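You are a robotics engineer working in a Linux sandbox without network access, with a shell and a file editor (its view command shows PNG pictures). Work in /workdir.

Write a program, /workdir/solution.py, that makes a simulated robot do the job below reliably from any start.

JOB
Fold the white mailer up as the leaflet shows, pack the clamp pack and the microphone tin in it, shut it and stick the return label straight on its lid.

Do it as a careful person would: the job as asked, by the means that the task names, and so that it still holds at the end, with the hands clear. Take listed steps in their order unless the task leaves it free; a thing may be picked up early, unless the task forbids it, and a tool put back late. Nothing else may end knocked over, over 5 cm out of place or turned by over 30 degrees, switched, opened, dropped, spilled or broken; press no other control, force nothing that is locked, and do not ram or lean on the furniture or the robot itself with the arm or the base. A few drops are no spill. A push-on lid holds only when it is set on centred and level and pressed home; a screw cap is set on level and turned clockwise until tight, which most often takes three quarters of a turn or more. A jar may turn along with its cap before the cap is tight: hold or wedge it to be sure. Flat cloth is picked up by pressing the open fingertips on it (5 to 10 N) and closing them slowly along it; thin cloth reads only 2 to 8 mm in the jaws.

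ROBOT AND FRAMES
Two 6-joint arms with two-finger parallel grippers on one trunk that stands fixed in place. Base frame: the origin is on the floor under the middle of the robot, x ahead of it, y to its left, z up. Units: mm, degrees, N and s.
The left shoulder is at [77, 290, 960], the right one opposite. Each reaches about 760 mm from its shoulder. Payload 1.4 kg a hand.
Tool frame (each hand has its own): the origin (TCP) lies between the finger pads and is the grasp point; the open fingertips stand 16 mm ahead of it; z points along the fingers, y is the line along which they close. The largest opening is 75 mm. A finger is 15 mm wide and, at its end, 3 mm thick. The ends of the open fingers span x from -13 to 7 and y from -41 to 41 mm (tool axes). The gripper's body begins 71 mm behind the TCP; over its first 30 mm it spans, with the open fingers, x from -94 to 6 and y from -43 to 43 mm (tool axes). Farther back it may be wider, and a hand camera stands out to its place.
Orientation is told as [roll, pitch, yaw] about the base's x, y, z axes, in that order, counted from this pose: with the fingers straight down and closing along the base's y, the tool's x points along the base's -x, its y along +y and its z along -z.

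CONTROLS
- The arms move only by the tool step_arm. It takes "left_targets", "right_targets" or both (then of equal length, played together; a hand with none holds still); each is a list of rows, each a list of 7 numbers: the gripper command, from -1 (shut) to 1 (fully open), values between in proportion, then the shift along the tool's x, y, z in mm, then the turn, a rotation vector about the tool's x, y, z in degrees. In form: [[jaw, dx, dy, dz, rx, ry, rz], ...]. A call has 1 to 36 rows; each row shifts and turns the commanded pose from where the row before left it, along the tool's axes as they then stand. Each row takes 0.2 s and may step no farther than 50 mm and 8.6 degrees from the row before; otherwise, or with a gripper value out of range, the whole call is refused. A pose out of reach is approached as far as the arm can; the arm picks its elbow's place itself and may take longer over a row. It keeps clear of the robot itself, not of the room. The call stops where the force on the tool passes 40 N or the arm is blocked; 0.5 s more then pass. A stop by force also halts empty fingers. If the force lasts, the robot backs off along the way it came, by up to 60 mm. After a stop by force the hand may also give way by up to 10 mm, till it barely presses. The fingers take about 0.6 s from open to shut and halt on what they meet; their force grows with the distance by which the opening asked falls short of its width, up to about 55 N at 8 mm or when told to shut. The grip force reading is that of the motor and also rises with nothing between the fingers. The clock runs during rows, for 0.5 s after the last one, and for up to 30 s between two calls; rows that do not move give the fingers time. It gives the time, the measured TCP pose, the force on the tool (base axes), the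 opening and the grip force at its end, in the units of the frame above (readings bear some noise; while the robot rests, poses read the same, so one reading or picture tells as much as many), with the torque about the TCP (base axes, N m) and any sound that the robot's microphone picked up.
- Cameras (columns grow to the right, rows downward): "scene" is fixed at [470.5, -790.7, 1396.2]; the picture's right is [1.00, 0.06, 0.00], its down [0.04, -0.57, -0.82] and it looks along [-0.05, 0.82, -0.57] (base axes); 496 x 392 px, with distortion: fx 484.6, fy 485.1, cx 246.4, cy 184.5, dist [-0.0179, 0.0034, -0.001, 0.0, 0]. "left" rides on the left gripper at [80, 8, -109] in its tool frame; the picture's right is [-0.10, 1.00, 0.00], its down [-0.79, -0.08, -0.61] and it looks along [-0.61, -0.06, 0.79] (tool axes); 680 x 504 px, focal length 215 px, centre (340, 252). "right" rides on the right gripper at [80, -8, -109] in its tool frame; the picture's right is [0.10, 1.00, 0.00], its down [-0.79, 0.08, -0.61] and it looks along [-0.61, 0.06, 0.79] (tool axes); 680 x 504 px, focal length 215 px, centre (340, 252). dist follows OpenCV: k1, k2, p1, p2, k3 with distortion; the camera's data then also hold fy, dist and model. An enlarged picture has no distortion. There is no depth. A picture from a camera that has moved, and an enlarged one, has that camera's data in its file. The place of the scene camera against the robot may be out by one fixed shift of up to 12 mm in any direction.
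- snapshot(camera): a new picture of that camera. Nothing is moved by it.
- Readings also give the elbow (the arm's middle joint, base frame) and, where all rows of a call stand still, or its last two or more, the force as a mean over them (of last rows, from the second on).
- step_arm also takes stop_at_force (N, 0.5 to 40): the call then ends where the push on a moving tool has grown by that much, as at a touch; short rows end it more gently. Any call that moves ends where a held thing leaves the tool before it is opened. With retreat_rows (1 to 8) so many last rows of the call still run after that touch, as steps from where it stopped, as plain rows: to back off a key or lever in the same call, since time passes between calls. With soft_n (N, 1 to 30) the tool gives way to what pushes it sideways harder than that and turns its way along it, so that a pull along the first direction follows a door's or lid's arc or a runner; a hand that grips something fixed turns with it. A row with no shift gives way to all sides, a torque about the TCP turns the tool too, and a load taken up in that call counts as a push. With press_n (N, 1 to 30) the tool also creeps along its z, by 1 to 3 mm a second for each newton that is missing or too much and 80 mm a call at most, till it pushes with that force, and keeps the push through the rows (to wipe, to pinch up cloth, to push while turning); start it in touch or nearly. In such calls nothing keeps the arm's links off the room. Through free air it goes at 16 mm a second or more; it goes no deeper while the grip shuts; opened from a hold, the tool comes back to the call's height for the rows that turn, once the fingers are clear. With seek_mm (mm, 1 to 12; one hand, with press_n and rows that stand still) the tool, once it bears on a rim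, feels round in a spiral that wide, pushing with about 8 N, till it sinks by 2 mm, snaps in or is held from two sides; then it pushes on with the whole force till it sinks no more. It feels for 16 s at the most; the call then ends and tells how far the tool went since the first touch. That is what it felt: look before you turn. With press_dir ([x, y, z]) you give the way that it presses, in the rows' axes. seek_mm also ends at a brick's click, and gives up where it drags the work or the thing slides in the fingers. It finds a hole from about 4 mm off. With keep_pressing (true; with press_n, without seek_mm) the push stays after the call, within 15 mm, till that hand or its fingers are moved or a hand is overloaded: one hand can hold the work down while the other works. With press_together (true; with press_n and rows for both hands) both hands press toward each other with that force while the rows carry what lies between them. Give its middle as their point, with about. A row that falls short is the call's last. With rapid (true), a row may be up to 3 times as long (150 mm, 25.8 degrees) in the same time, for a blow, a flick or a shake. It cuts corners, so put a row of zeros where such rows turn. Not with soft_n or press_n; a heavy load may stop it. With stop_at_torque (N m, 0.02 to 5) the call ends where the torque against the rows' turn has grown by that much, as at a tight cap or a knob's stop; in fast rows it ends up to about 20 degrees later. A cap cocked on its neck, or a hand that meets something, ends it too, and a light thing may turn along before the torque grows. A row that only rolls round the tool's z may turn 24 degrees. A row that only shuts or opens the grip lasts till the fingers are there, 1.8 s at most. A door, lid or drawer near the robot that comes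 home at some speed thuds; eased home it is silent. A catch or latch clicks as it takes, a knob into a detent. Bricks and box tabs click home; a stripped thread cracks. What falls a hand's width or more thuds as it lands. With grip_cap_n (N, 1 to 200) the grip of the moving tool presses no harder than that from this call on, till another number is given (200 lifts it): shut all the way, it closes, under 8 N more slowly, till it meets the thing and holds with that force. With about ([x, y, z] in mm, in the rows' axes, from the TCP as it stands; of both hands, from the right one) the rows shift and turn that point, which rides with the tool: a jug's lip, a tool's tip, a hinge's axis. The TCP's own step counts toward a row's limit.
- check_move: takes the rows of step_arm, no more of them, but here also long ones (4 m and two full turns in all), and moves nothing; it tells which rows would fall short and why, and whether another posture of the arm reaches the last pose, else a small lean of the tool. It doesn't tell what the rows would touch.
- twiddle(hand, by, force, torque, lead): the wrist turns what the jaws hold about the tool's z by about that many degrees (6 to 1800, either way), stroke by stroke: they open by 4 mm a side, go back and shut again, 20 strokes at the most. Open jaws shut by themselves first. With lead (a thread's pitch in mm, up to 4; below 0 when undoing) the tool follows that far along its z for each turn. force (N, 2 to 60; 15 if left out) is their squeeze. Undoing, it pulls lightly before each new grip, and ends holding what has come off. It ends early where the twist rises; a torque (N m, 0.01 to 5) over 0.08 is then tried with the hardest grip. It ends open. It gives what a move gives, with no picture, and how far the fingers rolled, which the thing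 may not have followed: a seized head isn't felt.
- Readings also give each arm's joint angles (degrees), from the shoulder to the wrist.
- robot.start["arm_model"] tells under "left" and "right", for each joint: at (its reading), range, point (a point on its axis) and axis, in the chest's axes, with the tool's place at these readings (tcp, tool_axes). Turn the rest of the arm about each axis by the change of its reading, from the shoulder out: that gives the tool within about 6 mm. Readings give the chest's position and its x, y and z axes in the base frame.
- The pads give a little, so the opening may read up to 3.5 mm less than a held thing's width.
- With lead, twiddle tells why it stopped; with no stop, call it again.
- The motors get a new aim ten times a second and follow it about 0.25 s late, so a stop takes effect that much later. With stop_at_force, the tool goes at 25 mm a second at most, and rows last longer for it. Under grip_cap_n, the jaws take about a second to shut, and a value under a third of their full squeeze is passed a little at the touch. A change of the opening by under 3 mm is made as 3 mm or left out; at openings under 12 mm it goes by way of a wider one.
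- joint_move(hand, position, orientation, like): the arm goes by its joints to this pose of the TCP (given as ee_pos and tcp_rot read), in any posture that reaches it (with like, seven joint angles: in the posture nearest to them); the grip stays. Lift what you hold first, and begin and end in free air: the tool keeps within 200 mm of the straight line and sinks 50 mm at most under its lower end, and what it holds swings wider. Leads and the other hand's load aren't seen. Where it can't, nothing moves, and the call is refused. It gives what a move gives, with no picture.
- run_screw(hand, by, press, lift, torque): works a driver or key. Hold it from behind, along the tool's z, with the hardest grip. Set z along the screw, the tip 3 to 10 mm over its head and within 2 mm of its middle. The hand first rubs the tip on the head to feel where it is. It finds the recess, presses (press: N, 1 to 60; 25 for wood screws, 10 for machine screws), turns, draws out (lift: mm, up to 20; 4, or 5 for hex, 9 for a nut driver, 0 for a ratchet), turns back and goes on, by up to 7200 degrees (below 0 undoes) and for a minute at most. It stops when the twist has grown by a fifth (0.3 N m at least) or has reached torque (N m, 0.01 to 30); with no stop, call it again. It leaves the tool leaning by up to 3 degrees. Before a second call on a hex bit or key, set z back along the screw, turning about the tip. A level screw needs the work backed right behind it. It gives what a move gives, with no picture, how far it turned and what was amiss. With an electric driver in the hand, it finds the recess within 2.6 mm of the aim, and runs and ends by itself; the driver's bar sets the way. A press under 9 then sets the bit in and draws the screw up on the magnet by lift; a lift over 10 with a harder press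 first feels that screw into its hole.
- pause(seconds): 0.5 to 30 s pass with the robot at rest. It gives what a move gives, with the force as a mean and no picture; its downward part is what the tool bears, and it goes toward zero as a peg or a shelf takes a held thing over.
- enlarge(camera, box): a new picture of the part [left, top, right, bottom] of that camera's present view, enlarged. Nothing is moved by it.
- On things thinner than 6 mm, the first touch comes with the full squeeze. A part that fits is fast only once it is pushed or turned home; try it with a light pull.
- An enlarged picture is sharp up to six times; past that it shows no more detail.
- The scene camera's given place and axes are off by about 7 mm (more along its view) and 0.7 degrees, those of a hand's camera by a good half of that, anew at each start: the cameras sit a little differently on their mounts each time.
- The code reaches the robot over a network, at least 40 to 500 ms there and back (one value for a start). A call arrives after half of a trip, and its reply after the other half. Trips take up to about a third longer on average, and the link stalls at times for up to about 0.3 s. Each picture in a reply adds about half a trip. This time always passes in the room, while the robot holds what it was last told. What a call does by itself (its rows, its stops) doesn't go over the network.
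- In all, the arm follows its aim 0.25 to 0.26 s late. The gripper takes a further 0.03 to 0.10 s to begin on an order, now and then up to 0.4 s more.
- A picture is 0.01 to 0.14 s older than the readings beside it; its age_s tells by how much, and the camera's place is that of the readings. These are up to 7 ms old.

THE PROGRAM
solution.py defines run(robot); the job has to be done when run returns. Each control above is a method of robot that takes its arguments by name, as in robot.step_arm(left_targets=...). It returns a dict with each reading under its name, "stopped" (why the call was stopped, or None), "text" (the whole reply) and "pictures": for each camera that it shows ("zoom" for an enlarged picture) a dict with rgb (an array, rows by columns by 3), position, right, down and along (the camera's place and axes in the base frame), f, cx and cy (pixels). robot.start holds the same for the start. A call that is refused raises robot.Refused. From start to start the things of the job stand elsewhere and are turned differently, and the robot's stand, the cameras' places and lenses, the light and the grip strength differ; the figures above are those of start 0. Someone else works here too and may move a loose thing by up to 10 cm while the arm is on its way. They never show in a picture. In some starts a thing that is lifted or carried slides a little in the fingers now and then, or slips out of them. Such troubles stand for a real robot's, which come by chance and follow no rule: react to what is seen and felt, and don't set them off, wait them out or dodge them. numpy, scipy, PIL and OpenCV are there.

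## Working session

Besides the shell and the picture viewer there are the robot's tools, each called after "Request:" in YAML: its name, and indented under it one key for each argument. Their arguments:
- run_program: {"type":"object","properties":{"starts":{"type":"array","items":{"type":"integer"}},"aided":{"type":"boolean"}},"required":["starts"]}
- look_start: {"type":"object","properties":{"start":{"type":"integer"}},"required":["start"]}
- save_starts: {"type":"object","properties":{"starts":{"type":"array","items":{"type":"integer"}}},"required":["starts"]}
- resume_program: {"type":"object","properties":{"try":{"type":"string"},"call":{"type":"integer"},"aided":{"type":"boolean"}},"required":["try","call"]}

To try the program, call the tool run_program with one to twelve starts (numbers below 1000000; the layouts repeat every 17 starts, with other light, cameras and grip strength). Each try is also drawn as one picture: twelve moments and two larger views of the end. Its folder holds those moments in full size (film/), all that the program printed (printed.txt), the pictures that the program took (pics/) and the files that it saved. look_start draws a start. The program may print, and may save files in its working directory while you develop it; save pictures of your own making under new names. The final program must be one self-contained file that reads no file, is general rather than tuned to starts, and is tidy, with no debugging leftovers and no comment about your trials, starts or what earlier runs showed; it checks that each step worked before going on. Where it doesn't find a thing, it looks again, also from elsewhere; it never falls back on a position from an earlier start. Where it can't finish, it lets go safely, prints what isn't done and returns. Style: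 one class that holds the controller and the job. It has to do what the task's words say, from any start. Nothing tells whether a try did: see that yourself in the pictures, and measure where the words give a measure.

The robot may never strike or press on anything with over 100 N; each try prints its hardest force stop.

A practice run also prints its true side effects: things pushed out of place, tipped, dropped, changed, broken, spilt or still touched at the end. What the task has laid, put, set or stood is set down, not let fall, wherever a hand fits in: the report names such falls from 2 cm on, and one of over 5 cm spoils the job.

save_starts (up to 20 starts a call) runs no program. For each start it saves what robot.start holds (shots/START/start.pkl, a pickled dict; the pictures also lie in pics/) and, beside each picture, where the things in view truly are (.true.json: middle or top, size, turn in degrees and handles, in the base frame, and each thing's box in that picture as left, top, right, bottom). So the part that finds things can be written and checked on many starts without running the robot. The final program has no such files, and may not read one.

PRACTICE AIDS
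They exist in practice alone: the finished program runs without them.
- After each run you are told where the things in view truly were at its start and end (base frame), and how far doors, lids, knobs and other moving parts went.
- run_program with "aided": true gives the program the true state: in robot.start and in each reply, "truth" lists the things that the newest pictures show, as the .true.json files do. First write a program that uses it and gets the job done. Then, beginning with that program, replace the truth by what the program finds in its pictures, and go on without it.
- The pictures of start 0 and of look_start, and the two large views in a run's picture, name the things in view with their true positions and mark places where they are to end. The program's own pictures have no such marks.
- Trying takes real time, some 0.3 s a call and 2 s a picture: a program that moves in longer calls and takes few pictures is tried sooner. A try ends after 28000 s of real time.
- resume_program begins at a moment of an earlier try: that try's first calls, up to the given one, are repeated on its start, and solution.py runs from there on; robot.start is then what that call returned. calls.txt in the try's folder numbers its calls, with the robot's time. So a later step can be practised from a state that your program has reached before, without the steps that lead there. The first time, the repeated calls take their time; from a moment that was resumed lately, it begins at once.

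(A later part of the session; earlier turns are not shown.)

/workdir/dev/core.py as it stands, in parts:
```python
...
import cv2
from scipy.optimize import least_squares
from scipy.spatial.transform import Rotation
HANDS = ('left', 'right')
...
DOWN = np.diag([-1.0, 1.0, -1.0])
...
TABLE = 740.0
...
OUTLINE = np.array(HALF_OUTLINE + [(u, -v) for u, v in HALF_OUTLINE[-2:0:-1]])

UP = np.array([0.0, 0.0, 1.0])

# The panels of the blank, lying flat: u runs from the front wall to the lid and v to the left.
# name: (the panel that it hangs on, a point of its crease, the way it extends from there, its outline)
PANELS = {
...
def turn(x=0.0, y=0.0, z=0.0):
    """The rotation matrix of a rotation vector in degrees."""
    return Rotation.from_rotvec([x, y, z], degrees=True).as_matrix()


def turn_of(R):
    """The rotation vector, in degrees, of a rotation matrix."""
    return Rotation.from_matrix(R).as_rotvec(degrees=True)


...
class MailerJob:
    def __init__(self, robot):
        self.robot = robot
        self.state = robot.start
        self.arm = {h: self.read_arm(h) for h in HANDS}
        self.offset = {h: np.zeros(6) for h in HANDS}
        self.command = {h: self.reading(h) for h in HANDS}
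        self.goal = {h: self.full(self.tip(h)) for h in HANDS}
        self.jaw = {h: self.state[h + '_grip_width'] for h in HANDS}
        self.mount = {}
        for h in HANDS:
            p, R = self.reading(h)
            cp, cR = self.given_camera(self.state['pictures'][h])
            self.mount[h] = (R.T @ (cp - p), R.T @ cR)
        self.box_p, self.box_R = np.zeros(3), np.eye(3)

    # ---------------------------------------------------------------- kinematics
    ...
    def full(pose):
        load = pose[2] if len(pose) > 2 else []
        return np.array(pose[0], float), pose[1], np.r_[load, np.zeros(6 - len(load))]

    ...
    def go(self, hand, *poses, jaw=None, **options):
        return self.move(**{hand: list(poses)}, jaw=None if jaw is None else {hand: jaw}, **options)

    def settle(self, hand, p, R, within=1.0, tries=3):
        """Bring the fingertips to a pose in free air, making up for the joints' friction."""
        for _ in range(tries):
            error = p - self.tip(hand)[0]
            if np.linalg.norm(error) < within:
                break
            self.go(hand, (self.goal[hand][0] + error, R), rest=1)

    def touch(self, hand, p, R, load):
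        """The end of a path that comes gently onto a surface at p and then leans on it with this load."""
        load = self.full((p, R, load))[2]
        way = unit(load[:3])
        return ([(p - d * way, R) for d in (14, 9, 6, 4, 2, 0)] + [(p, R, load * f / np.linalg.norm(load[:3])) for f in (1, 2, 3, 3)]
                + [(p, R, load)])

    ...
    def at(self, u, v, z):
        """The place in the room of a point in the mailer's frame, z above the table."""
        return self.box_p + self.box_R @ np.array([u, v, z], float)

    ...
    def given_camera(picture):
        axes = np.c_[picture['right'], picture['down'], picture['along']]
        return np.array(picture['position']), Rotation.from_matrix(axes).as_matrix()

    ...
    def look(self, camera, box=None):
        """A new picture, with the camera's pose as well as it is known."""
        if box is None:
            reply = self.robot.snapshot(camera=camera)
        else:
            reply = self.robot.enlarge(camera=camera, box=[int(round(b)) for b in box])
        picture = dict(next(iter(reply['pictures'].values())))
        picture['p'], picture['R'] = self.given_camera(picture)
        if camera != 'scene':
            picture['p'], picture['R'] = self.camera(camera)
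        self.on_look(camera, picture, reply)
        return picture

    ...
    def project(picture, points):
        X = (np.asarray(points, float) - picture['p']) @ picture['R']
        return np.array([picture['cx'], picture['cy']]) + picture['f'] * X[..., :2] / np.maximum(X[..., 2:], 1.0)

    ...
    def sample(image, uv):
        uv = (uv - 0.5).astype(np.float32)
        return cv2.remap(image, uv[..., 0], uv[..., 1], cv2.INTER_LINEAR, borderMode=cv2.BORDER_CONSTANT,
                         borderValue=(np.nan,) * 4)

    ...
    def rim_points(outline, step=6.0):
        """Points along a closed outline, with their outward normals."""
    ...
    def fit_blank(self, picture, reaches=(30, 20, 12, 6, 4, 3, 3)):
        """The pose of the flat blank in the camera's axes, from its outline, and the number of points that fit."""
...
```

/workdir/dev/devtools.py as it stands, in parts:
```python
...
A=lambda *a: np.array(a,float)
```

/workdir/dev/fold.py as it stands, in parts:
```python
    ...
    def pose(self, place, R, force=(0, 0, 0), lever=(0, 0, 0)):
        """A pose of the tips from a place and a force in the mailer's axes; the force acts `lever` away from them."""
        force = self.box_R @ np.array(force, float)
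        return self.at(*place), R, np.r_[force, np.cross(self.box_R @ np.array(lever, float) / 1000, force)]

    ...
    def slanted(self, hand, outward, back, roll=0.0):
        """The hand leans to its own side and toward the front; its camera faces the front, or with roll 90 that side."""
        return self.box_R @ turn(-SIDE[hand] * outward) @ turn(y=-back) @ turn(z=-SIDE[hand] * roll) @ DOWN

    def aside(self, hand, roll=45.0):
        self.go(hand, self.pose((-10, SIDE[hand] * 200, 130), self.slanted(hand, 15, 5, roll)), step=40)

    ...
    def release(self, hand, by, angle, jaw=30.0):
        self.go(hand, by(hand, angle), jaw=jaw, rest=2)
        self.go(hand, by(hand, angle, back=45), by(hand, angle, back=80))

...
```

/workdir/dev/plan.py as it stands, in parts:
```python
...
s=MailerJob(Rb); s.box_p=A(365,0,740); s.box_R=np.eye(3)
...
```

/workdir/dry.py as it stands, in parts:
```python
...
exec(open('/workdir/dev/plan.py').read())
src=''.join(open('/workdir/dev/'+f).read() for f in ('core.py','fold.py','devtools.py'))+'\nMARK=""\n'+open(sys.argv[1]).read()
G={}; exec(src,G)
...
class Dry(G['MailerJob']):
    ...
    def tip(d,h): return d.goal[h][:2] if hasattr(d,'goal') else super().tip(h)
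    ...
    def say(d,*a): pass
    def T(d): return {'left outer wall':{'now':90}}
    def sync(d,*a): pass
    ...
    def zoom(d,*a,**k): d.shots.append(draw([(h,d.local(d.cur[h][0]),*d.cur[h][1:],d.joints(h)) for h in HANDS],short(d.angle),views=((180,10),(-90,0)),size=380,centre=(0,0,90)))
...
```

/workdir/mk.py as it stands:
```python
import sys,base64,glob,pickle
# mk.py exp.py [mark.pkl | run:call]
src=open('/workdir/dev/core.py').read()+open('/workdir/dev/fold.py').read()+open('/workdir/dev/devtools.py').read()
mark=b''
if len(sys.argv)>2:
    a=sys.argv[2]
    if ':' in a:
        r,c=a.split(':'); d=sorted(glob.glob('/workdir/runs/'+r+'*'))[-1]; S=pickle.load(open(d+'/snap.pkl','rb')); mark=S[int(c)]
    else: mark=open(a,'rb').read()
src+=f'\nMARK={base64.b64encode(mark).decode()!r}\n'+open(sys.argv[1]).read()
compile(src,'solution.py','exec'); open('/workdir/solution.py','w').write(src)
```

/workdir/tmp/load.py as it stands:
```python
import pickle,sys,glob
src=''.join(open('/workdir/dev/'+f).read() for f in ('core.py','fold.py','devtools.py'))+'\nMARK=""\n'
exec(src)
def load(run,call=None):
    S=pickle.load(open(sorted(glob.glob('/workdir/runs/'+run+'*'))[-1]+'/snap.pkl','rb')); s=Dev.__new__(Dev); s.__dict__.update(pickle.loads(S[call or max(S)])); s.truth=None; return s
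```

View /workdir/tmp/a.jpg

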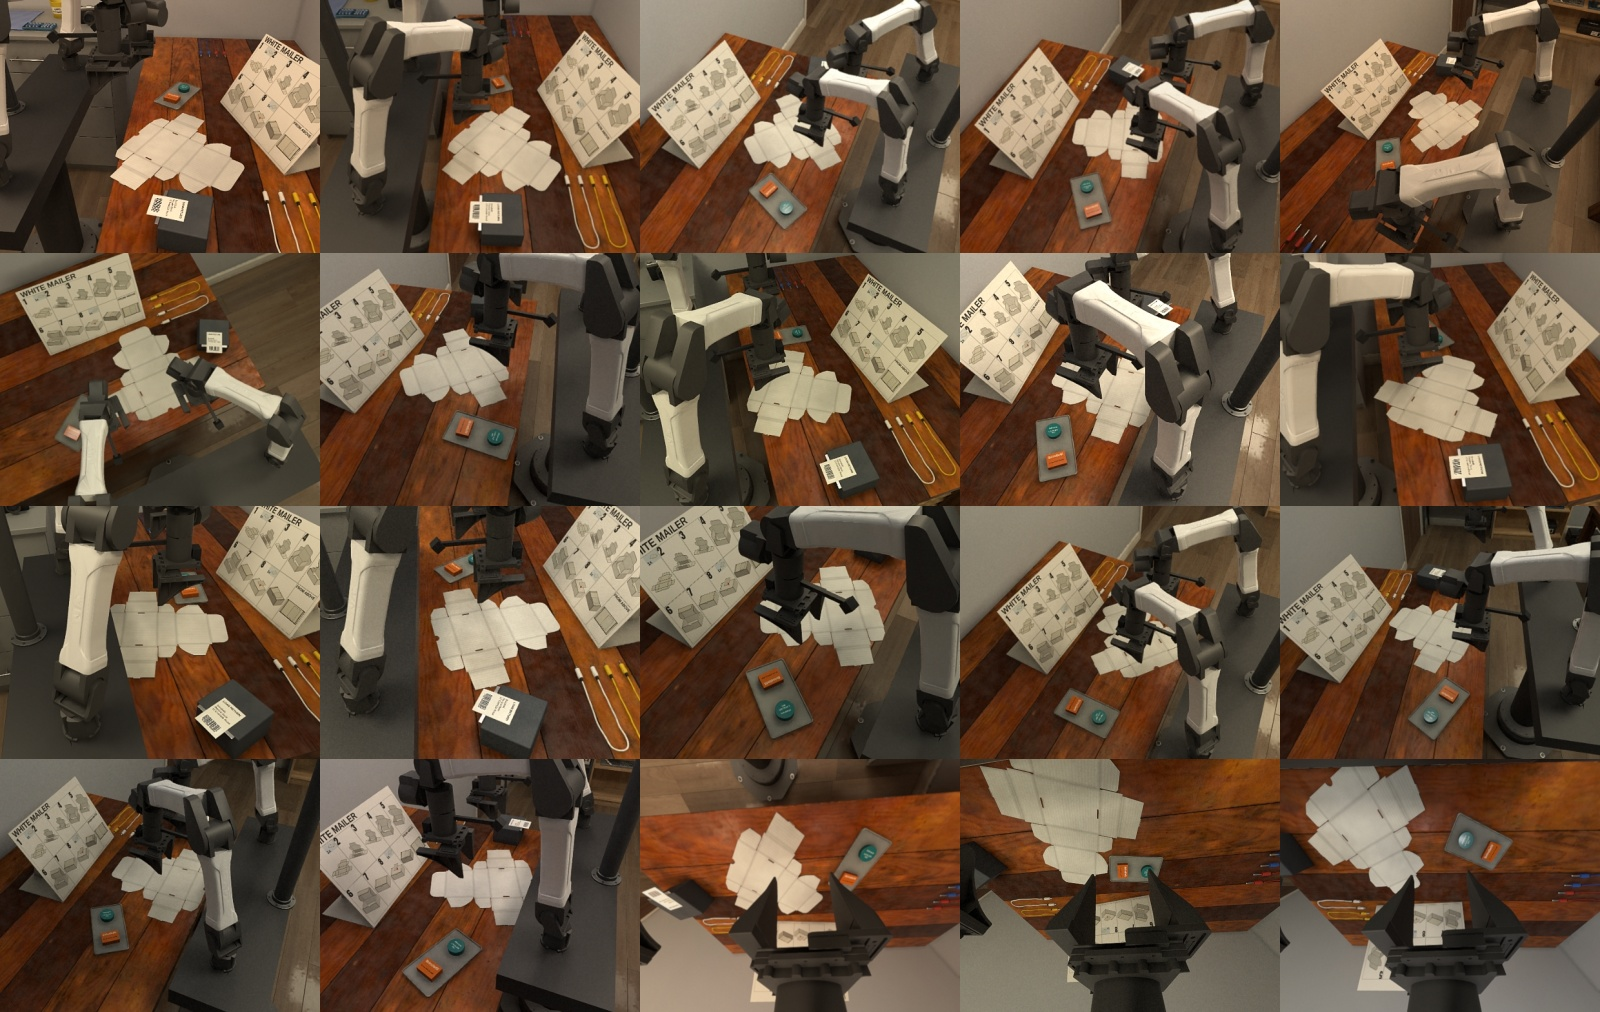

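```bash
cd /workdir; cat > tmp/map1.py <<'E'
exec(open('/workdir/tmp/load.py').read())
import json
xs,ys=np.arange(60,800,3.),np.arange(-540,540,3.)
G=np.stack([*np.meshgrid(xs,ys,indexing='ij'),np.full((len(xs),len(ys)),TABLE)],-1)
ims=[]
for k in (0,2,5,7,10,11,14,16):
    st=pickle.load(open(f'/workdir/shots/{k}/start.pkl','rb')); row=[]
    for c in ('left','right','scene'):
        p=dict(st['pictures'][c]); p['p'],p['R']=MailerJob.given_camera(p)
        t=MailerJob.sample(cv2.GaussianBlur(p['rgb'].astype(np.float32),(0,0),0.8),MailerJob.project(p,G)); t=np.nan_to_num(t)[::-1,::-1]
        row.append(t[...,::-1].astype(np.uint8))
        if c=='left':
            q=np.clip((t[...,2]+2)/(t[...,0]+2),0,1); row.append(cv2.applyColorMap((q*255).astype(np.uint8),cv2.COLORMAP_JET))
    ims.append(np.hstack(row))
im=np.vstack(ims); cv2.imwrite('/workdir/tmp/a.jpg',cv2.resize(im,None,fx=0.85,fy=0.85,interpolation=cv2.INTER_AREA))
E
python3 tmp/map1.py
```

```text
(no output)
```

View /workdir/tmp/a.jpg

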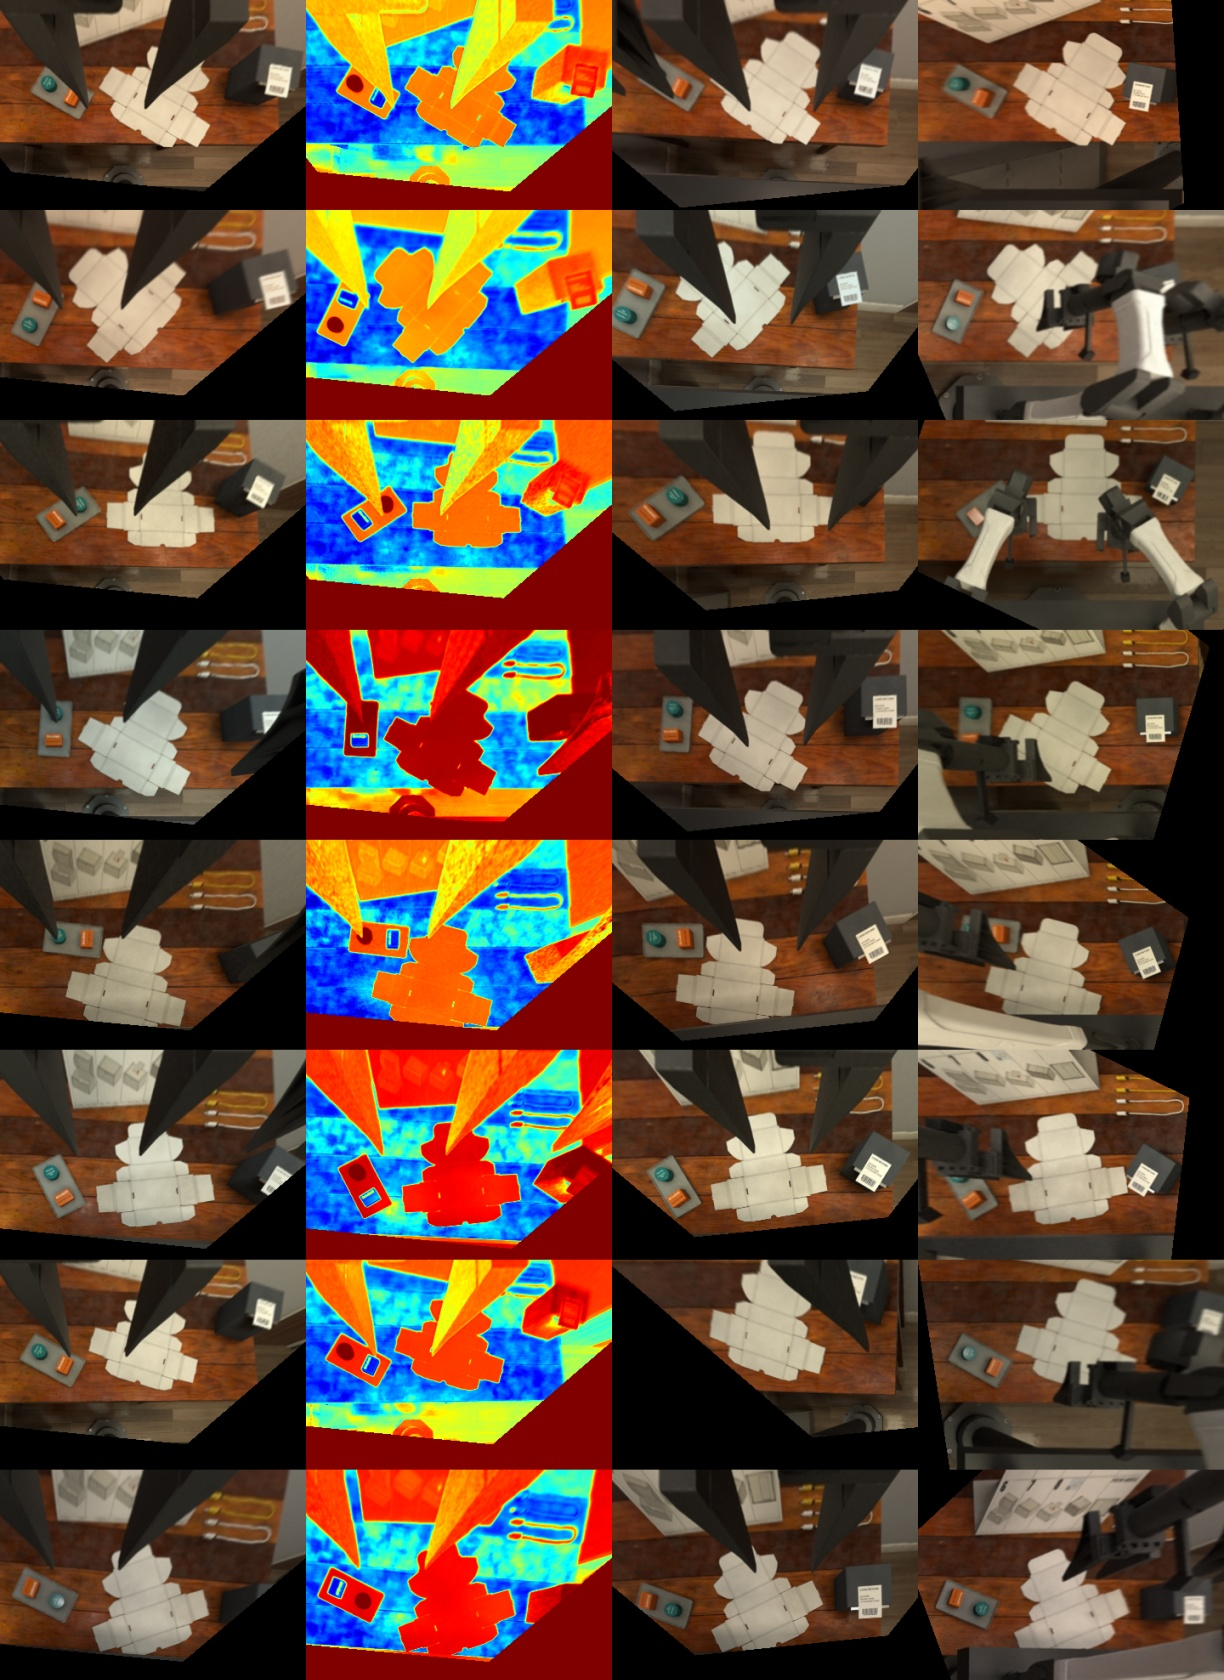

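```bash
cd /workdir; cat > dev/see.py <<'E'

    # ---------------------------------------------------------------- the table from above

    def tones(self, picture):
        """The picture's colours as shares of the card's, and where it shows card and where wood."""
        rgb = cv2.GaussianBlur(picture['rgb'].astype(np.float32), (0, 0), 0.8) / self.white[picture['camera']]
        coolness = (rgb[..., 2] + 0.02) / (rgb[..., 0] + 0.02)
        return rgb, (rgb.min(2) > 0.5) & (coolness > 0.75), coolness < 0.55

    def from_above(self, picture, image, height=0.0):
        """What an image of this picture's size shows of each cell of the map, at a height above the table."""
        return np.nan_to_num(self.sample(image.astype(np.float32), self.project(picture, MAP + height * UP)))

    @staticmethod
    def stencil(outline, size):
        cells = np.zeros((2 * size + 1, 2 * size + 1), np.uint8)
        return cv2.fillPoly(cells, [np.round(8 * (outline[:, ::-1] / CELL + size)).astype(np.int32)], 1, shift=3)

    def find_blank(self, pictures):
        """Find the flat blank anywhere on the table; returns how well it matches, 1 being a perfect match."""
        votes = seen = 0
        for picture in pictures:
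            _, card, wood = self.tones(picture)
            votes, seen = votes + self.from_above(picture, 1.0 * card - wood), seen + self.from_above(picture, card | wood)
        size, best = 100, -1.0
        votes = np.pad(votes / np.maximum(seen, 1), size)
        for yaw in range(-180, 180, 3):
            inside = self.stencil(OUTLINE @ turn(z=yaw)[:2, :2].T, size)
            around = cv2.dilate(inside, np.ones((21, 21), np.uint8)) - inside
            match = cv2.matchTemplate(votes, np.float32(inside / inside.sum() - around / around.sum()) / 2, cv2.TM_CCORR)
            if match.max() > best:
                best, self.box_p, self.box_R = match.max(), MAP[np.unravel_index(match.argmax(), match.shape)], turn(z=yaw)
        return best

    def survey(self, pictures):
        """Map how far each spot of the table is from its edges and from other things than the flat blank."""
        blank = OUTLINE @ self.box_R[:2, :2].T + self.box_p[:2] - MAP[0, 0, :2]
        free = cv2.fillPoly(np.zeros(MAP.shape[:2], np.uint8), [np.int32(blank[:, ::-1] / CELL)], 1)
        free |= sum(self.from_above(picture, self.tones(picture)[2]) for picture in pictures) > 0.5
        free = cv2.morphologyEx(free, cv2.MORPH_CLOSE, np.ones((3, 3), np.uint8))
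        _, parts, sizes, _ = cv2.connectedComponentsWithStats(free, connectivity=4)
        free = parts == 1 + sizes[1:, cv2.CC_STAT_AREA].argmax()
        self.room = CELL * (distance_transform_edt(free) - distance_transform_edt(~free))

    def place_for(self, footprint, x, y):
        """The place nearest to (x, y) at which this footprint, square to the robot, has room around it."""
        shifts = np.stack(np.meshgrid(np.arange(-45, 91, CELL), np.arange(-90, 91, CELL)), -1).reshape(-1, 2)
        cells = np.round((shifts[:, None] + footprint + [x, y] - MAP[0, 0, :2]) / CELL).astype(int)
        room = self.room[tuple(np.clip(cells, 0, np.array(self.room.shape) - 1).transpose(2, 0, 1))].min(1)
        best = (np.minimum(room, 15) - 0.15 * np.linalg.norm(shifts * [1.5, 1], axis=1)).argmax()
        self.note = room[best]
        return np.r_[shifts[best] + [x, y], TABLE]
E
python3 - <<'E'
t=open('/workdir/dev/core.py').read()
t=t.replace("from scipy.optimize","from scipy.ndimage import distance_transform_edt\nfrom scipy.optimize")
t=t.replace("UP = np.array([0.0, 0.0, 1.0])\n","UP = np.array([0.0, 0.0, 1.0])\nCELL = 3.0\nMAP = np.stack(np.meshgrid(np.arange(60, 820, CELL), np.arange(-570, 571, CELL), TABLE, indexing='ij'), -1)[:, :, 0]\n")
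t=t.replace("""        self.box_p, self.box_R = np.zeros(3), np.eye(3)
""","""        self.white = {}
        for camera, picture in self.state['pictures'].items():
            rgb = cv2.blur(picture['rgb'], (3, 3))
            self.white[camera] = np.median(rgb[rgb[..., 2] >= np.percentile(rgb[..., 2], 97)], axis=0).astype(np.float32)
        self.box_p, self.box_R = np.zeros(3), np.eye(3)
""")
t=t.replace("picture = dict(next(iter(reply['pictures'].values())))","picture = dict(next(iter(reply['pictures'].values())), camera=camera)")
open('/workdir/dev/core.py','w').write(t)
for f in ('mk.py','dry.py','tmp/load.py'):
    t=open('/workdir/'+f).read()
    t=t.replace("('core.py','fold.py','devtools.py')","('core.py','see.py','fold.py','job.py','devtools.py')").replace("open('/workdir/dev/core.py').read()+open('/workdir/dev/fold.py').read()+open('/workdir/dev/devtools.py').read()","''.join(open('/workdir/dev/'+f).read() for f in ('core.py','see.py','fold.py','job.py','devtools.py'))")
    open('/workdir/'+f,'w').write(t)
E
touch dev/job.py
cat > tmp/map2.py <<'E'
exec(open('/workdir/tmp/load.py').read())
import json,types,time
ims=[]; OUT={}
for k in range(17):
    st=pickle.load(open(f'/workdir/shots/{k}/start.pkl','rb')); s=MailerJob(types.SimpleNamespace(start=st))
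    P=[]
    for c in ('left','right','scene'):
        p=dict(st['pictures'][c],camera=c); p['p'],p['R']=s.given_camera(p); P.append(p)
    T={}
    for f in glob.glob(f'/workdir/shots/{k}/pics/*.true.json'):
        j=json.load(open(f)); T.update({t['name']:t for t in (j if isinstance(j,list) else j['things'])})
    t0=time.time(); m=s.find_blank(P); t1=time.time()-t0
    w=T['white mailer']; e=s.box_p[:2]-w['centre'][:2]; ey=(turn_of(s.box_R)[2]-w['yaw']-90+90)%180-90
    s.box_p=A(*w['centre'][:2],740); s.box_R=turn(z=-ey)@s.box_R; ns=[]
    for p in P:
        R,t,n=s.fit_blank(p); ns.append(n)
        if n>40: p['R']=s.box_R@R.T; p['p']=s.box_p-p['R']@t
    s.survey(P); foot=np.r_[s.rim_points(OUTLINE)[0],[[-112,v] for v in (-80,0,80)]]; g=s.place_for(foot,378,-8)
    print(k,f'{m:.2f} {t1:.1f}s',e,round(ey),ns,g[:2],round(s.note),[tuple(int(x) for x in v) for v in s.white.values()][0]); OUT[k]=(s.room,T,s.box_p,s.box_R)
    im=cv2.applyColorMap(np.clip(s.room*3+60*(s.room>0),0,255).astype(np.uint8),cv2.COLORMAP_VIRIDIS)
    cv2.polylines(im,[np.int32((OUTLINE+g[:2]-MAP[0,0,:2])[:,::-1]/3)],True,(0,0,255)); ims.append(im[::-1,::-1])
ims+=[ims[0]*0]*3; pickle.dump(OUT,open('/workdir/tmp/rooms.pkl','wb'))
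cv2.imwrite('/workdir/tmp/a.jpg',cv2.resize(np.vstack([np.hstack(ims[k:k+4]) for k in range(0,20,4)]),None,fx=0.8,fy=0.8))
E
python3 tmp/map2.py
```

```text
0 0.84 0.4s [-3.  4.] 1 [156, 157, 185] [417.  -8.] 15 (235, 204, 168)
1 0.68 0.4s [-4.  6.] 0 [166, 151, 188] [375.  -8.] 15 (224, 200, 166)
2 0.81 0.4s [13. -7.] 0 [164, 151, 156] [411.  22.] 15 (234, 220, 194)
3 0.77 0.4s [  0. -10.] 1 [159, 145, 146] [414. -17.] 15 (232, 219, 197)
4 0.80 0.4s [-5.  2.] -1 [149, 173, 185] [402.  -8.] 15 (221, 189, 151)
5 0.73 0.4s [ 2. 15.] 0 [155, 141, 140] [414.  -8.] 15 (216, 208, 178)
6 0.78 0.4s [ 2. -1.] 3 [157, 160, 165] [378. -17.] 15 (194, 181, 157)
7 0.79 0.4s [ 2. -4.] -1 [129, 166, 158] [378.  -8.] 27 (210, 198, 160)
8 0.69 0.4s [ 6. -4.] 1 [160, 170, 62] [372. -17.] 15 (254, 249, 224)
9 0.86 0.4s [-4.  9.] 2 [170, 158, 166] [378.  -8.] 24 (219, 200, 168)
10 0.62 0.4s [6. 0.] 0 [148, 148, 141] [342. -20.] 15 (216, 202, 169)
11 0.81 0.4s [-5.  7.] 0 [175, 178, 184] [363.  -8.] 15 (224, 212, 185)
12 0.71 0.4s [ 2. -7.] 1 [167, 165, 150] [375. -26.] 9 (193, 184, 158)
13 0.71 0.4s [8. 5.] 0 [155, 156, 122] [357.  -2.] 15 (207, 193, 168)
14 0.63 0.4s [-1. -9.] -1 [153, 154, 146] [420.  -8.] 15 (187, 178, 155)
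15 0.81 0.4s [ 0. -5.] 1 [175, 177, 130] [366.  -8.] 16 (165, 157, 137)
16 0.77 0.4s [ 1. -2.] -2 [162, 160, 141] [333.  -8.] 3 (201, 184, 167)
```

View /workdir/tmp/a.jpg

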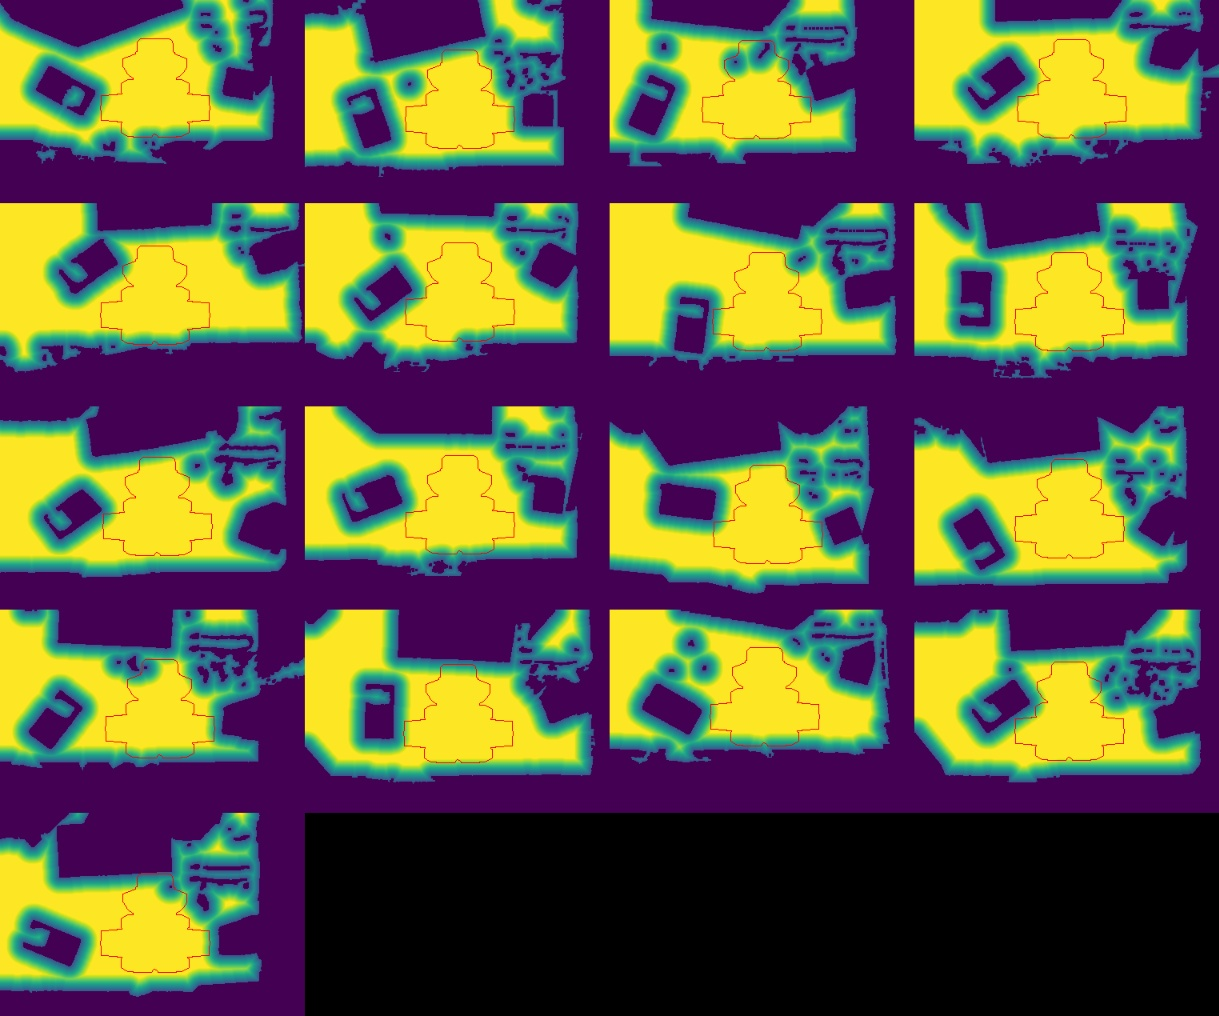

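```bash
cd /workdir; grep -n "def hand_pts" -A22 dev/plan.py | cut -c1-260; grep -n "^def \|^src\|^exec\|^Rb\|^s=" dev/plan.py | cut -c1-200; grep -h "reach" runs/*/calls.txt | head -3 | cut -c1-300; grep -rhi "board\|robot itself\|own " runs/05[56]*/printed.txt | head -5 | cut -c1-300
```

```text
54:def hand_pts(s,h,p,R,jaw,q):
55-    P=[(x,g*(jaw/2+t*(2.5+0.24*d)),16-d) for d in (0,12,25,40,55,70) for x in np.linspace(7,-4-d*0.98,2+d//20) for g in (1,-1) for t in (0,1)]
56-    w=max(45,jaw/2+24); P+=[(x,y,z) for x in (-94,-69,-44,-19,6) for y in (-w,-w/2,0,w/2,w) for z in (-53,-85)]
57-    dep=16-np.array(P)[:,2]; P=(np.array(P)-TIP)@R.T+p; r=np.zeros(len(P))
58-    for a,e,rr in caps(s,h,p,R,q):
59-        n=2+int(np.linalg.norm(e-a)/30); P=np.r_[P,np.linspace(a,e,n)]; r=np.r_[r,[rr]*n]; dep=np.r_[dep,[99]*n]
60-    return P,r,dep
61-class Rb: start=pickle.load(open('/workdir/shots/0/start.pkl','rb'))
62-s=MailerJob(Rb); s.box_p=A(365,0,740); s.box_R=np.eye(3)
63-def ik(h,p,R,q=None):
64-    if q is None:
65-        best=None
66-        for roll in (0,-70,70):
67-            q0=s.arm[h]['at'].copy(); q0[1]=60;q0[2]=70;q0[3]=30; q0[5]=roll; r=s.solve(h,p-R@TIP,R,q0)
68-            if best is None or r[1]<best[1]-0.01: best=r
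69-            if best[1]<0.1: break
70-        return best
71-    return s.solve(h,p-R@TIP,R,q)
72-def card(ang,pose=None):
73-    Fr=frames(ang); X={n:PTS[n]@R.T+t for n,(R,t) in Fr.items()}
74-    if pose: X={n:x@pose[0].T+pose[1] for n,x in X.items()}
75-    return {n:x@s.box_R.T+s.box_p for n,x in X.items()}
76-def check(h,pl,R,jaw,ang,touch=(),other=None,q=None,near=14,pose=None,X=None):
3:exec(open('/workdir/dev/core.py').read())
6:def sd(a): return np.sin(np.radians(a))
7:def cd(a): return np.cos(np.radians(a))
8:def mirror(poly): return poly+[(u,-v) for u,v in poly[::-1]]
22:def frames(ang):
29:def on(ang,n,u,v,z=1.5):
36:def seg(X,a,b):
38:def boxd(q): q=np.array(q); return np.linalg.norm(np.maximum(q,0),axis=0)+np.minimum(q.max(0),0)
39:def finger_sdf(X,jaw):
42:def caps(s,h,p,R,q):
49:def hand_sdf(s,h,p,R,jaw,q,Xw,skip=0):
54:def hand_pts(s,h,p,R,jaw,q):
62:s=MailerJob(Rb); s.box_p=A(365,0,740); s.box_R=np.eye(3)
63:def ik(h,p,R,q=None):
72:def card(ang,pose=None):
76:def check(h,pl,R,jaw,ang,touch=(),other=None,q=None,near=14,pose=None,X=None):
89:def fmt(o): return ' '.join(f'{k}={v:.0f}' if k!='who' else f'({v})' for k,v in o.items() if k not in('q','miss'))
90:def ori(az,lean,roll):
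93:def draw(items,ang,views=((180,30),(90,0),(180,0),(180,89)),size=380,half=220,centre=(0,0,70),pose=None):
114:def opt(fun,lo,hi,n=150,it=250,seed=0):
123:def score(c): return min(c['joint']*1.5,c['card'],c['table']+8,c['board']-10,c.get('arm',99)-15)
124:def union(states):
```

```bash
cd /workdir; sed -n 42,48p dev/plan.py | cut -c1-260; grep -rh "out of reach" runs/05*/printed.txt runs/03*/printed.txt | head -4 | cut -c1-400; python3 - <<'E'
import pickle,glob
for d in sorted(glob.glob('/workdir/runs/056*')):
    H,_=pickle.load(open(d+'/hist.pkl','rb'))
    for h in H:
        if h['r']: print(d[-12:],h['call'],h['r'],h['state']['text'][:500].replace('\n',' | '))
E
```

```text
def caps(s,h,p,R,q):
    W=lambda *x:p+R@(A(*x)-TIP); g=SIDE[h]
    c=[(W(-44,0,-90),W(-44,0,-160),30),(W(-16,0,-122),W(70,8*g,-122),12),(W(80,8*g-10,-114),W(80,8*g+10,-114),20)]
    if q is not None:
        _,_,P,ax=s.chain(h,q); m=W(-44,0,-166)
        c+=[(m,P[3],34),(m,m+(P[4]-m)*1.9,32),(P[3]-ax[3]*20,P[3]+ax[3]*20,36),(P[3],P[2],40),(P[2],P[1],45)]
    return c
   ! 3 left hand out of reach, approached as far as the arm can: row 8 (row 8: the arm would meet the other arm; short by 6.0 mm and 7.0 degrees)
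ERR out of reach ['experiment:713', 'calibrate:348', 'go:203', 'move:649']
   ! 7 left hand out of reach, approached as far as the arm can: row 4 (row 4: the arm would meet the other arm; short by 1.0 mm and 3.0 degrees)
ERR out of reach ['experiment:713', 'calibrate:348', 'go:203', 'move:649']
/056_start10 36 out of reach time: 58.0 | left_ee_pos: [228.2, 279.8, 874.8] | left_tcp_rot: [-1.4, -2.4, -9.2] | left_ft_force: [0.3, 0.2, 1.4] | left_torque: [0.0, 0.04, -0.04] | left_grip_width: 0.0 | left_grasp_force: 40.3 | left_joint angles: [6.2, -10.2, 0.0, 138.1, 49.7, 88.5, -3.0] | left_elbow: [34.0, 303.1, 1220.0] | left hand out of reach, approached as far as the arm can: row 7 (row 7: the arm would meet the robot's body; short by 29.0 mm and 2.0 degrees) | right_ee_pos: [278.0, -182.8, 903.9] | right_tcp_rot: [0.9, -4.7, 31.2] | right
s/056_start2 41 stopped in row 5 (right hand): the force on the tool passed its limit at 40 N (the readings are from after the stop); the commanded pose is now the measured one time: 64.8 | left_ee_pos: [376.9, 219.7, 757.8] | left_tcp_rot: [-1.1, -5.6, -16.3] | left_ft_force: [0.3, -1.0, -0.9] | left_torque: [0.0, -0.03, -0.03] | left_grip_width: 0.0 | left_grasp_force: 41.9 | left_joint angles: [13.9, 34.1, 0.0, 114.3, 26.1, 88.6, -2.4] | left_elbow: [223.0, 260.0, 1179.0] | right_ee_pos: [519.6, -74.7, 758.3] | right_tcp_rot: [1.2, -7.9, 23.1] | right_ft_force: [-3.5, -2.1, 0.9] | right_torque: [0.02, -0.02, -0.02] | right_grip_width: 0.0 | right_grasp_force: 0.0 | right_joint angles: [25.6, 73.
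```

```bash
cd /workdir; cp dev/fold.py dev/fold_078.py; cat > dev/e43.py <<'E'
def experiment(s):
    L,R=HANDS; s.quiet=0; s.along={L:2,R:-18}
    s.angle={'front':90,'back':90,**{h+k:a for h in HANDS for k,a in ((' front ear',90),(' back ear',90),(' outer',90),(' top',81),(' inner',99))}}
    s.sync(); s.aside(R,80); s.release(L,s.by_side,90); s.aside(L,0)
    if s.robot:
        for rows in ([[1,0,0,-20,0,0,0]],[[1,0,0,-20,0,0,0],[1,0,0,-900,0,0,0]],[[1,190,0,0,0,0,0],[1,100,0,0,0,0,0]]):
            r=s.robot.check_move(left_targets=rows); print({k:v for k,v in r.items() if k not in ('truth',)})
    for name,w,lean,spot in (('clamp pack',40,33,(14,-30)),('microphone tin',48,25,(-10,27))):
        s.go(L,(A(400,300,900),turn(y=-20)@DOWN),jaw=0); s.zoom(A(460,300,750),200,'tray',L) if s.robot else 0
        t=s.T().get(name,dict(centre=[454,276,752],yaw=-25)); g=getattr(s,'gauge',(-1.,A(-1.4,1.9,0))); c=turn(z=g[0])@np.array(t['centre'],float)+g[1]
        print(t); Rg=turn(z=t['yaw']+g[0])@turn(y=-lean)@DOWN; c[2]=748
        s.go(L,(c+A(0,0,80),Rg),(c+A(0,0,35),Rg),jaw=72,rest=1); s.settle(L,c+A(0,0,35),Rg,within=2); s.zoom(c,90,'hover',L)
        s.go(L,(s.goal[L][0]-A(0,0,35),Rg),step=6,rest=1); s.settle(L,c,Rg,within=2,tries=2); s.say('down',L)
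        s.go(L,jaw=0,rest=2,grip_cap_n=12); s.say('grip',L); s.zoom(c,90,'grip')
        Rp=s.slanted(L,0,lean); s.sync()
        s.go(L,(c+A(0,0,40),Rg),s.pose((spot[0],150,50),Rp),s.pose((spot[0],135,85),Rp),s.pose((*spot,85),Rp),rest=1,step=20); s.settle(L,*s.pose((*spot,85),Rp)[:2],within=2); s.say('over',L); s.zoom(s.at(0,0,50),120,'over',L)
        e=(s.goal[L][0]-s.at(*spot,85))*[1,1,0]
        s.go(L,(s.at(*spot,30)+e,Rp),*s.touch(L,s.at(*spot,7)+e,Rp,-4*UP),step=12,rest=1); s.say('set',L); s.zoom(s.at(0,0,50),120,'set'); print(s.T().get(name))
        s.go(L,jaw=w+9,rest=2,grip_cap_n=200); p=s.tip(L)[0]; s.go(L,(p,Rp),(p+A(-5,0,40),Rp),(p+A(-15,0,110),Rp),step=15); s.say('up',L); s.zoom(s.at(0,0,30),120,'up',L); print(s.T().get(name))
E
sed -i "s/def T(d): return {'left outer wall':{'now':90}}/def T(d): return {'left outer wall':{'now':90},'lid':{'now':70}}/" dry.py; python3 dry.py dev/e43.py 380 35 0 12
```

```text
2 __init__:14 rjoint=11Traceback (most recent call last):
  File "/workdir/dry.py", line 45, in <module>
    d=Dry(); G['experiment'](d); print('calls',d.ncall)
             ~~~~~~~~~~~~~~~^^^
  File "<string>", line 980, in experiment
AttributeError: type object 'Rb' has no attribute 'check_move'
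```

```bash
cd /workdir; sed -i 's/if s.robot:/if hasattr(s,"log"):/; s/ if s.robot else 0//' dev/e43.py; python3 dry.py dev/e43.py 380 35 0 12;  python3 mk.py dev/e43.py 073:187
```

```text
2 __init__:14 rjoint=11
{'centre': [454, 276, 752], 'yaw': -25}
11 :989 lbody:flap=-3
12 :991 lbody:Rw=-3
None
None
{'centre': [454, 276, 752], 'yaw': -25}
19 :989 lbody:flap=5
20 :991 lbody:lid=5
None
None
calls 22
```

```bash
cd /workdir; sed -i "s/('clamp pack',40,33,(14,-30)),('microphone tin',48,25,(-10,27))/('clamp pack',40,38,(6,-30)),('microphone tin',48,38,(6,28))/" dev/e43.py; python3 dry.py dev/e43.py 380 35 0 12 | grep -v "None\|centre";  python3 mk.py dev/e43.py 073:187
```

```text
2 __init__:14 rjoint=11
12 :991 larm=8 lbody:Rt=2
14 :992 larm=7
20 :991 lbody:Lt=4
calls 22
```

```bash
cd /workdir; sed -i "s/('clamp pack',40,38,(6,-30)),('microphone tin',48,38,(6,28))/('clamp pack',40,29,(-6,-29)),('microphone tin',48,29,(-6,28))/; s/s.aside(R,80);/s.aside(R,80); s.go(R,s.pose((-10,-240,150),s.slanted(R,35,5,80)));/" dev/e43.py; python3 dry.py dev/e43.py 380 35 0 12 | grep -v "None\|centre";  python3 mk.py dev/e43.py 073:187
```

```text
2 __init__:14 rjoint=11
12 :989 lbody:flap=8
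13 :991 lbody:Ri=6
20 :989 lbody:flap=8
21 :991 lbody:Lt=7
calls 23
```

Request:
resume_program:
  try: "073_start0"
  call: 187
  aided: true

```text
start 0: the program ran to its end; ended at 421 s after 42 calls; force stops 0; side effects: none; picture: runs/079_start0/film.png
truly, at the start (base frame, mm): white mailer middle [432.0, -7.0, 741.0], turned -121.0 degrees; clamp pack middle [454.0, 276.0, 752.0], turned -25.0 degrees; white mailer inside top [435.0, -9.0, 743.0], turned -121.0 degrees; microphone tin middle [500.0, 360.0, 752.0], turned -29.0 degrees; return label middle [460.0, -315.0, 815.0], turned -101.0 degrees; white mailer left front ear middle [417.0, 122.0, 741.0], turned to -0.0 degrees (shut 90.0, open 0.0); white mailer front wall middle [364.0, 35.0, 741.0], turned to 0.0 degrees (shut 90.0, open 0.0); white mailer right front ear middle [312.0, -54.0, 741.0], turned to -0.0 degrees (shut 90.0, open 0.0); white mailer right wall top middle [358.0, -130.0, 741.0], turned to -0.0 degrees (shut 90.0, open 0.0); white mailer right inner wall middle [342.0, -156.0, 741.0], turned to -0.0 degrees (shut 90.0, open 0.0); white mailer left outer wall middle [490.0, 89.0, 741.0], turned to -0.0 degrees (shut 90.0, open 0.0); white mailer right outer wall middle [374.0, -103.0, 741.0], turned to -0.0 degrees (shut 90.0, open 0.0); white mailer left wall top middle [506.0, 117.0, 741.0], turned to -0.0 degrees (shut 90.0, open 0.0); white mailer left inner wall middle [522.0, 143.0, 741.0], turned to -0.0 degrees (shut 90.0, open 0.0); white mailer right back ear middle [446.0, -135.0, 741.0], turned to 0.0 degrees (shut 90.0, open 0.0); loan tray middle [477.0, 318.0, 744.0], turned -29.0 degrees
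truly, at the end (base frame, mm): white mailer middle [380.0, 46.0, 741.0], turned -90.0 degrees; clamp pack middle [372.0, 16.0, 751.0], turned 0.0 degrees; white mailer inside top [384.0, 46.0, 743.0], turned -90.0 degrees; microphone tin middle [370.0, 75.0, 751.0], turned -2.0 degrees; return label middle [460.0, -315.0, 815.0], turned -101.0 degrees; white mailer lid middle [432.0, 46.0, 848.0], turned to 0.4 degrees (shut 90.0, open 0.0); white mailer left wall top middle [380.0, 126.0, 799.0], turned to 81.0 degrees (shut 90.0, open 0.0); white mailer front wall middle [328.0, 46.0, 770.0], turned to 89.3 degrees (shut 90.0, open 0.0); white mailer tuck flap middle [432.0, 46.0, 923.0], turned to -0.0 degrees (shut 90.0, open 0.0); white mailer left lid wing middle [432.0, 138.0, 849.0], turned to 1.3 degrees (shut 90.0, open 0.0); white mailer left inner wall middle [380.0, 123.0, 772.0], turned to 98.2 degrees (shut 90.0, open 0.0); white mailer left front ear middle [351.0, 126.0, 769.0], turned to 89.4 degrees (shut 90.0, open 0.0); white mailer left outer wall middle [380.0, 130.0, 770.0], turned to 89.6 degrees (shut 90.0, open 0.0); white mailer back wall middle [431.0, 46.0, 770.0], turned to 89.3 degrees (shut 90.0, open 0.0); white mailer right wall top middle [379.0, -34.0, 799.0], turned to 89.1 degrees (shut 90.0, open 0.0); white mailer right inner wall middle [379.0, -30.0, 771.0], turned to 90.2 degrees (shut 90.0, open 0.0)
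truly, parts that move: white mailer left front ear turns from 90 (shut) to 0 (open) degrees: -0 at the start, -0 to 89.9 on the way, 89.4 at the end; white mailer front wall turns from 90 (shut) to 0 (open) degrees: 0 at the start, 0 to 89.3 on the way, 89.3 at the end; white mailer right front ear turns from 90 (shut) to 0 (open) degrees: -0 at the start, -0 to 89.4 on the way, 89.4 at the end; white mailer right wall top turns from 90 (shut) to 0 (open) degrees: -0 at the start, -0 to 89.1 on the way, 89.1 at the end; white mailer right inner wall turns from 90 (shut) to 0 (open) degrees: -0 at the start, -0 to 90.2 on the way, 90.2 at the end; white mailer left outer wall turns from 90 (shut) to 0 (open) degrees: -0 at the start, -0 to 90.4 on the way, 89.6 at the end; white mailer right outer wall turns from 90 (shut) to 0 (open) degrees: -0 at the start, -0 to 89.5 on the way, 89.5 at the end; white mailer left wall top turns from 90 (shut) to 0 (open) degrees: -0 at the start, -0 to 81.1 on the way, 81 at the end
arm would meet the robot's body; short by 51.0 mm and 0.0 degrees; no clear posture reaches the last pose from here)", 'left hand would fall short': "row 1, 2 (row 1: the arm would meet the robot's body; short by 51.0 mm and 0.0 degrees; no clear posture reaches the last pose from here)", 'pictures': {}}
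{'name': 'clamp pack', 'centre': [454.0, 276.0, 752.0], 'size': [56.0, 40.0, 17.0], 'yaw': -25.0, 'tilt': 0, 'foot_top_z': [744.0, 761.0]}
202 down L(77.2,230.6,6.6) d(-7,-1,-2) r(0,0,0) F(3,0,2) w72 LFe=90 RFe=89 Lo=90 Ro=90 Lt=81 Rt=89 Li=98 Ri=90 Lw=1 Rw=1 |box 0,0,1 y0 t0
203 grip L(77.3,229.8,6.6) d(-7,-0,-2) r(0,1,0) F(2,-0,1) w39 LFe=90 RFe=89 Lo=90 Ro=90 Lt=81 Rt=89 Li=98 Ri=90 Lw=1 Rw=1 |box 0,0,1 y0 t0
206 over L(-6.5,-29.4,85.8) d(3,-1,-1) r(0,-0,1) F(-2,3,-1) w39 F=89 B=89 LFe=90 RFe=89 Ro=90 Lt=81 Rt=89 Li=98 Ri=90 Rw=1 |box 0,0,1 y0 t0
208 set L(-5.9,-27.7,6.6) d(2,-3,0) r(-0,-1,1) F(-2,1,4) w39 F=89 B=89 LFe=90 RFe=89 Lo=90 Ro=90 Lt=81 Rt=89 Li=98 Ri=90 |box 0,0,1 y0 t0
{'name': 'clamp pack', 'centre': [373.0, 14.0, 752.0], 'size': [56.0, 40.0, 17.0], 'yaw': 0.0, 'tilt': 1, 'foot_top_z': [743.0, 761.0]}
211 up L(-23.1,-22.9,109.8) d(2,-3,6) r(-0,-1,1) F(-0,1,-4) w49 F=89 B=89 LFe=90 RFe=89 Ro=90 Lt=81 Rt=89 Li=98 Ri=90 Rw=1 |box 0,0,1 y0 t0
{'name': 'clamp pack', 'centre': [373.0, 14.0, 751.0], 'size': [56.0, 40.0, 17.0], 'yaw': 0.0, 'tilt': 0, 'foot_top_z': [743.0, 760.0]}
{'name': 'microphone tin', 'centre': [501.0, 360.0, 752.0], 'size': [48.0, 48.0, 17.0], 'yaw': -29.0, 'tilt': 0, 'foot_top_z': [744.0, 761.0]}
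219 down L(126.0,314.2,7.5) d(-7,-0,-5) r(-0,0,0) F(0,-1,1) w72 RFe=89 Lo=90 Ro=90 Lt=81 Rt=89 Ri=90 Lw=1 Rw=1 |box 0,0,1 y0 t0
220 grip L(124.8,313.4,7.1) d(-6,1,-5) r(-0,0,0) F(-0,0,2) w47 RFe=89 Lo=90 Ro=90 Lt=81 Rt=89 Ri=90 Lw=1 Rw=1 |box 0,0,1 y0 t0
223 over L(-6.6,29.3,84.5) d(0,-3,-2) r(0,-0,1) F(-1,2,0) w47 F=89 B=89 LFe=90 RFe=89 Lo=90 Lt=81 Rt=89 Li=98 Ri=90 Lw=1 |box 0,0,1 y0 t0
225 set L(-9.1,29.5,5.7) d(3,-3,1) r(-0,-1,1) F(-2,1,3) w47 F=89 B=89 LFe=90 RFe=89 Lo=90 Ro=90 Lt=81 Rt=89 Li=98 Ri=90 |box 0,0,1 y0 t0
{'name': 'microphone tin', 'centre': [371.0, 72.0, 751.0], 'size': [48.0, 48.0, 17.0], 'yaw': 1.0, 'tilt': 0, 'foot_top_z': [743.0, 760.0]}
228 up L(-24.9,30.8,110.0) d(1,-2,6) r(-0,-1,1) F(2,-0,-2) w57 F=89 B=89 LFe=89 Lo=90 Lt=81 Rt=89 Li=98 Ri=90 Lw=1 |box -1,2,1 y-1 t0
{'name': 'microphone tin', 'centre': [370.0, 75.0, 751.0], 'size': [48.0, 48.0, 17.0], 'yaw': -2.0, 'tilt': 0, 'foot_top_z': [743.0, 760.0]}
```

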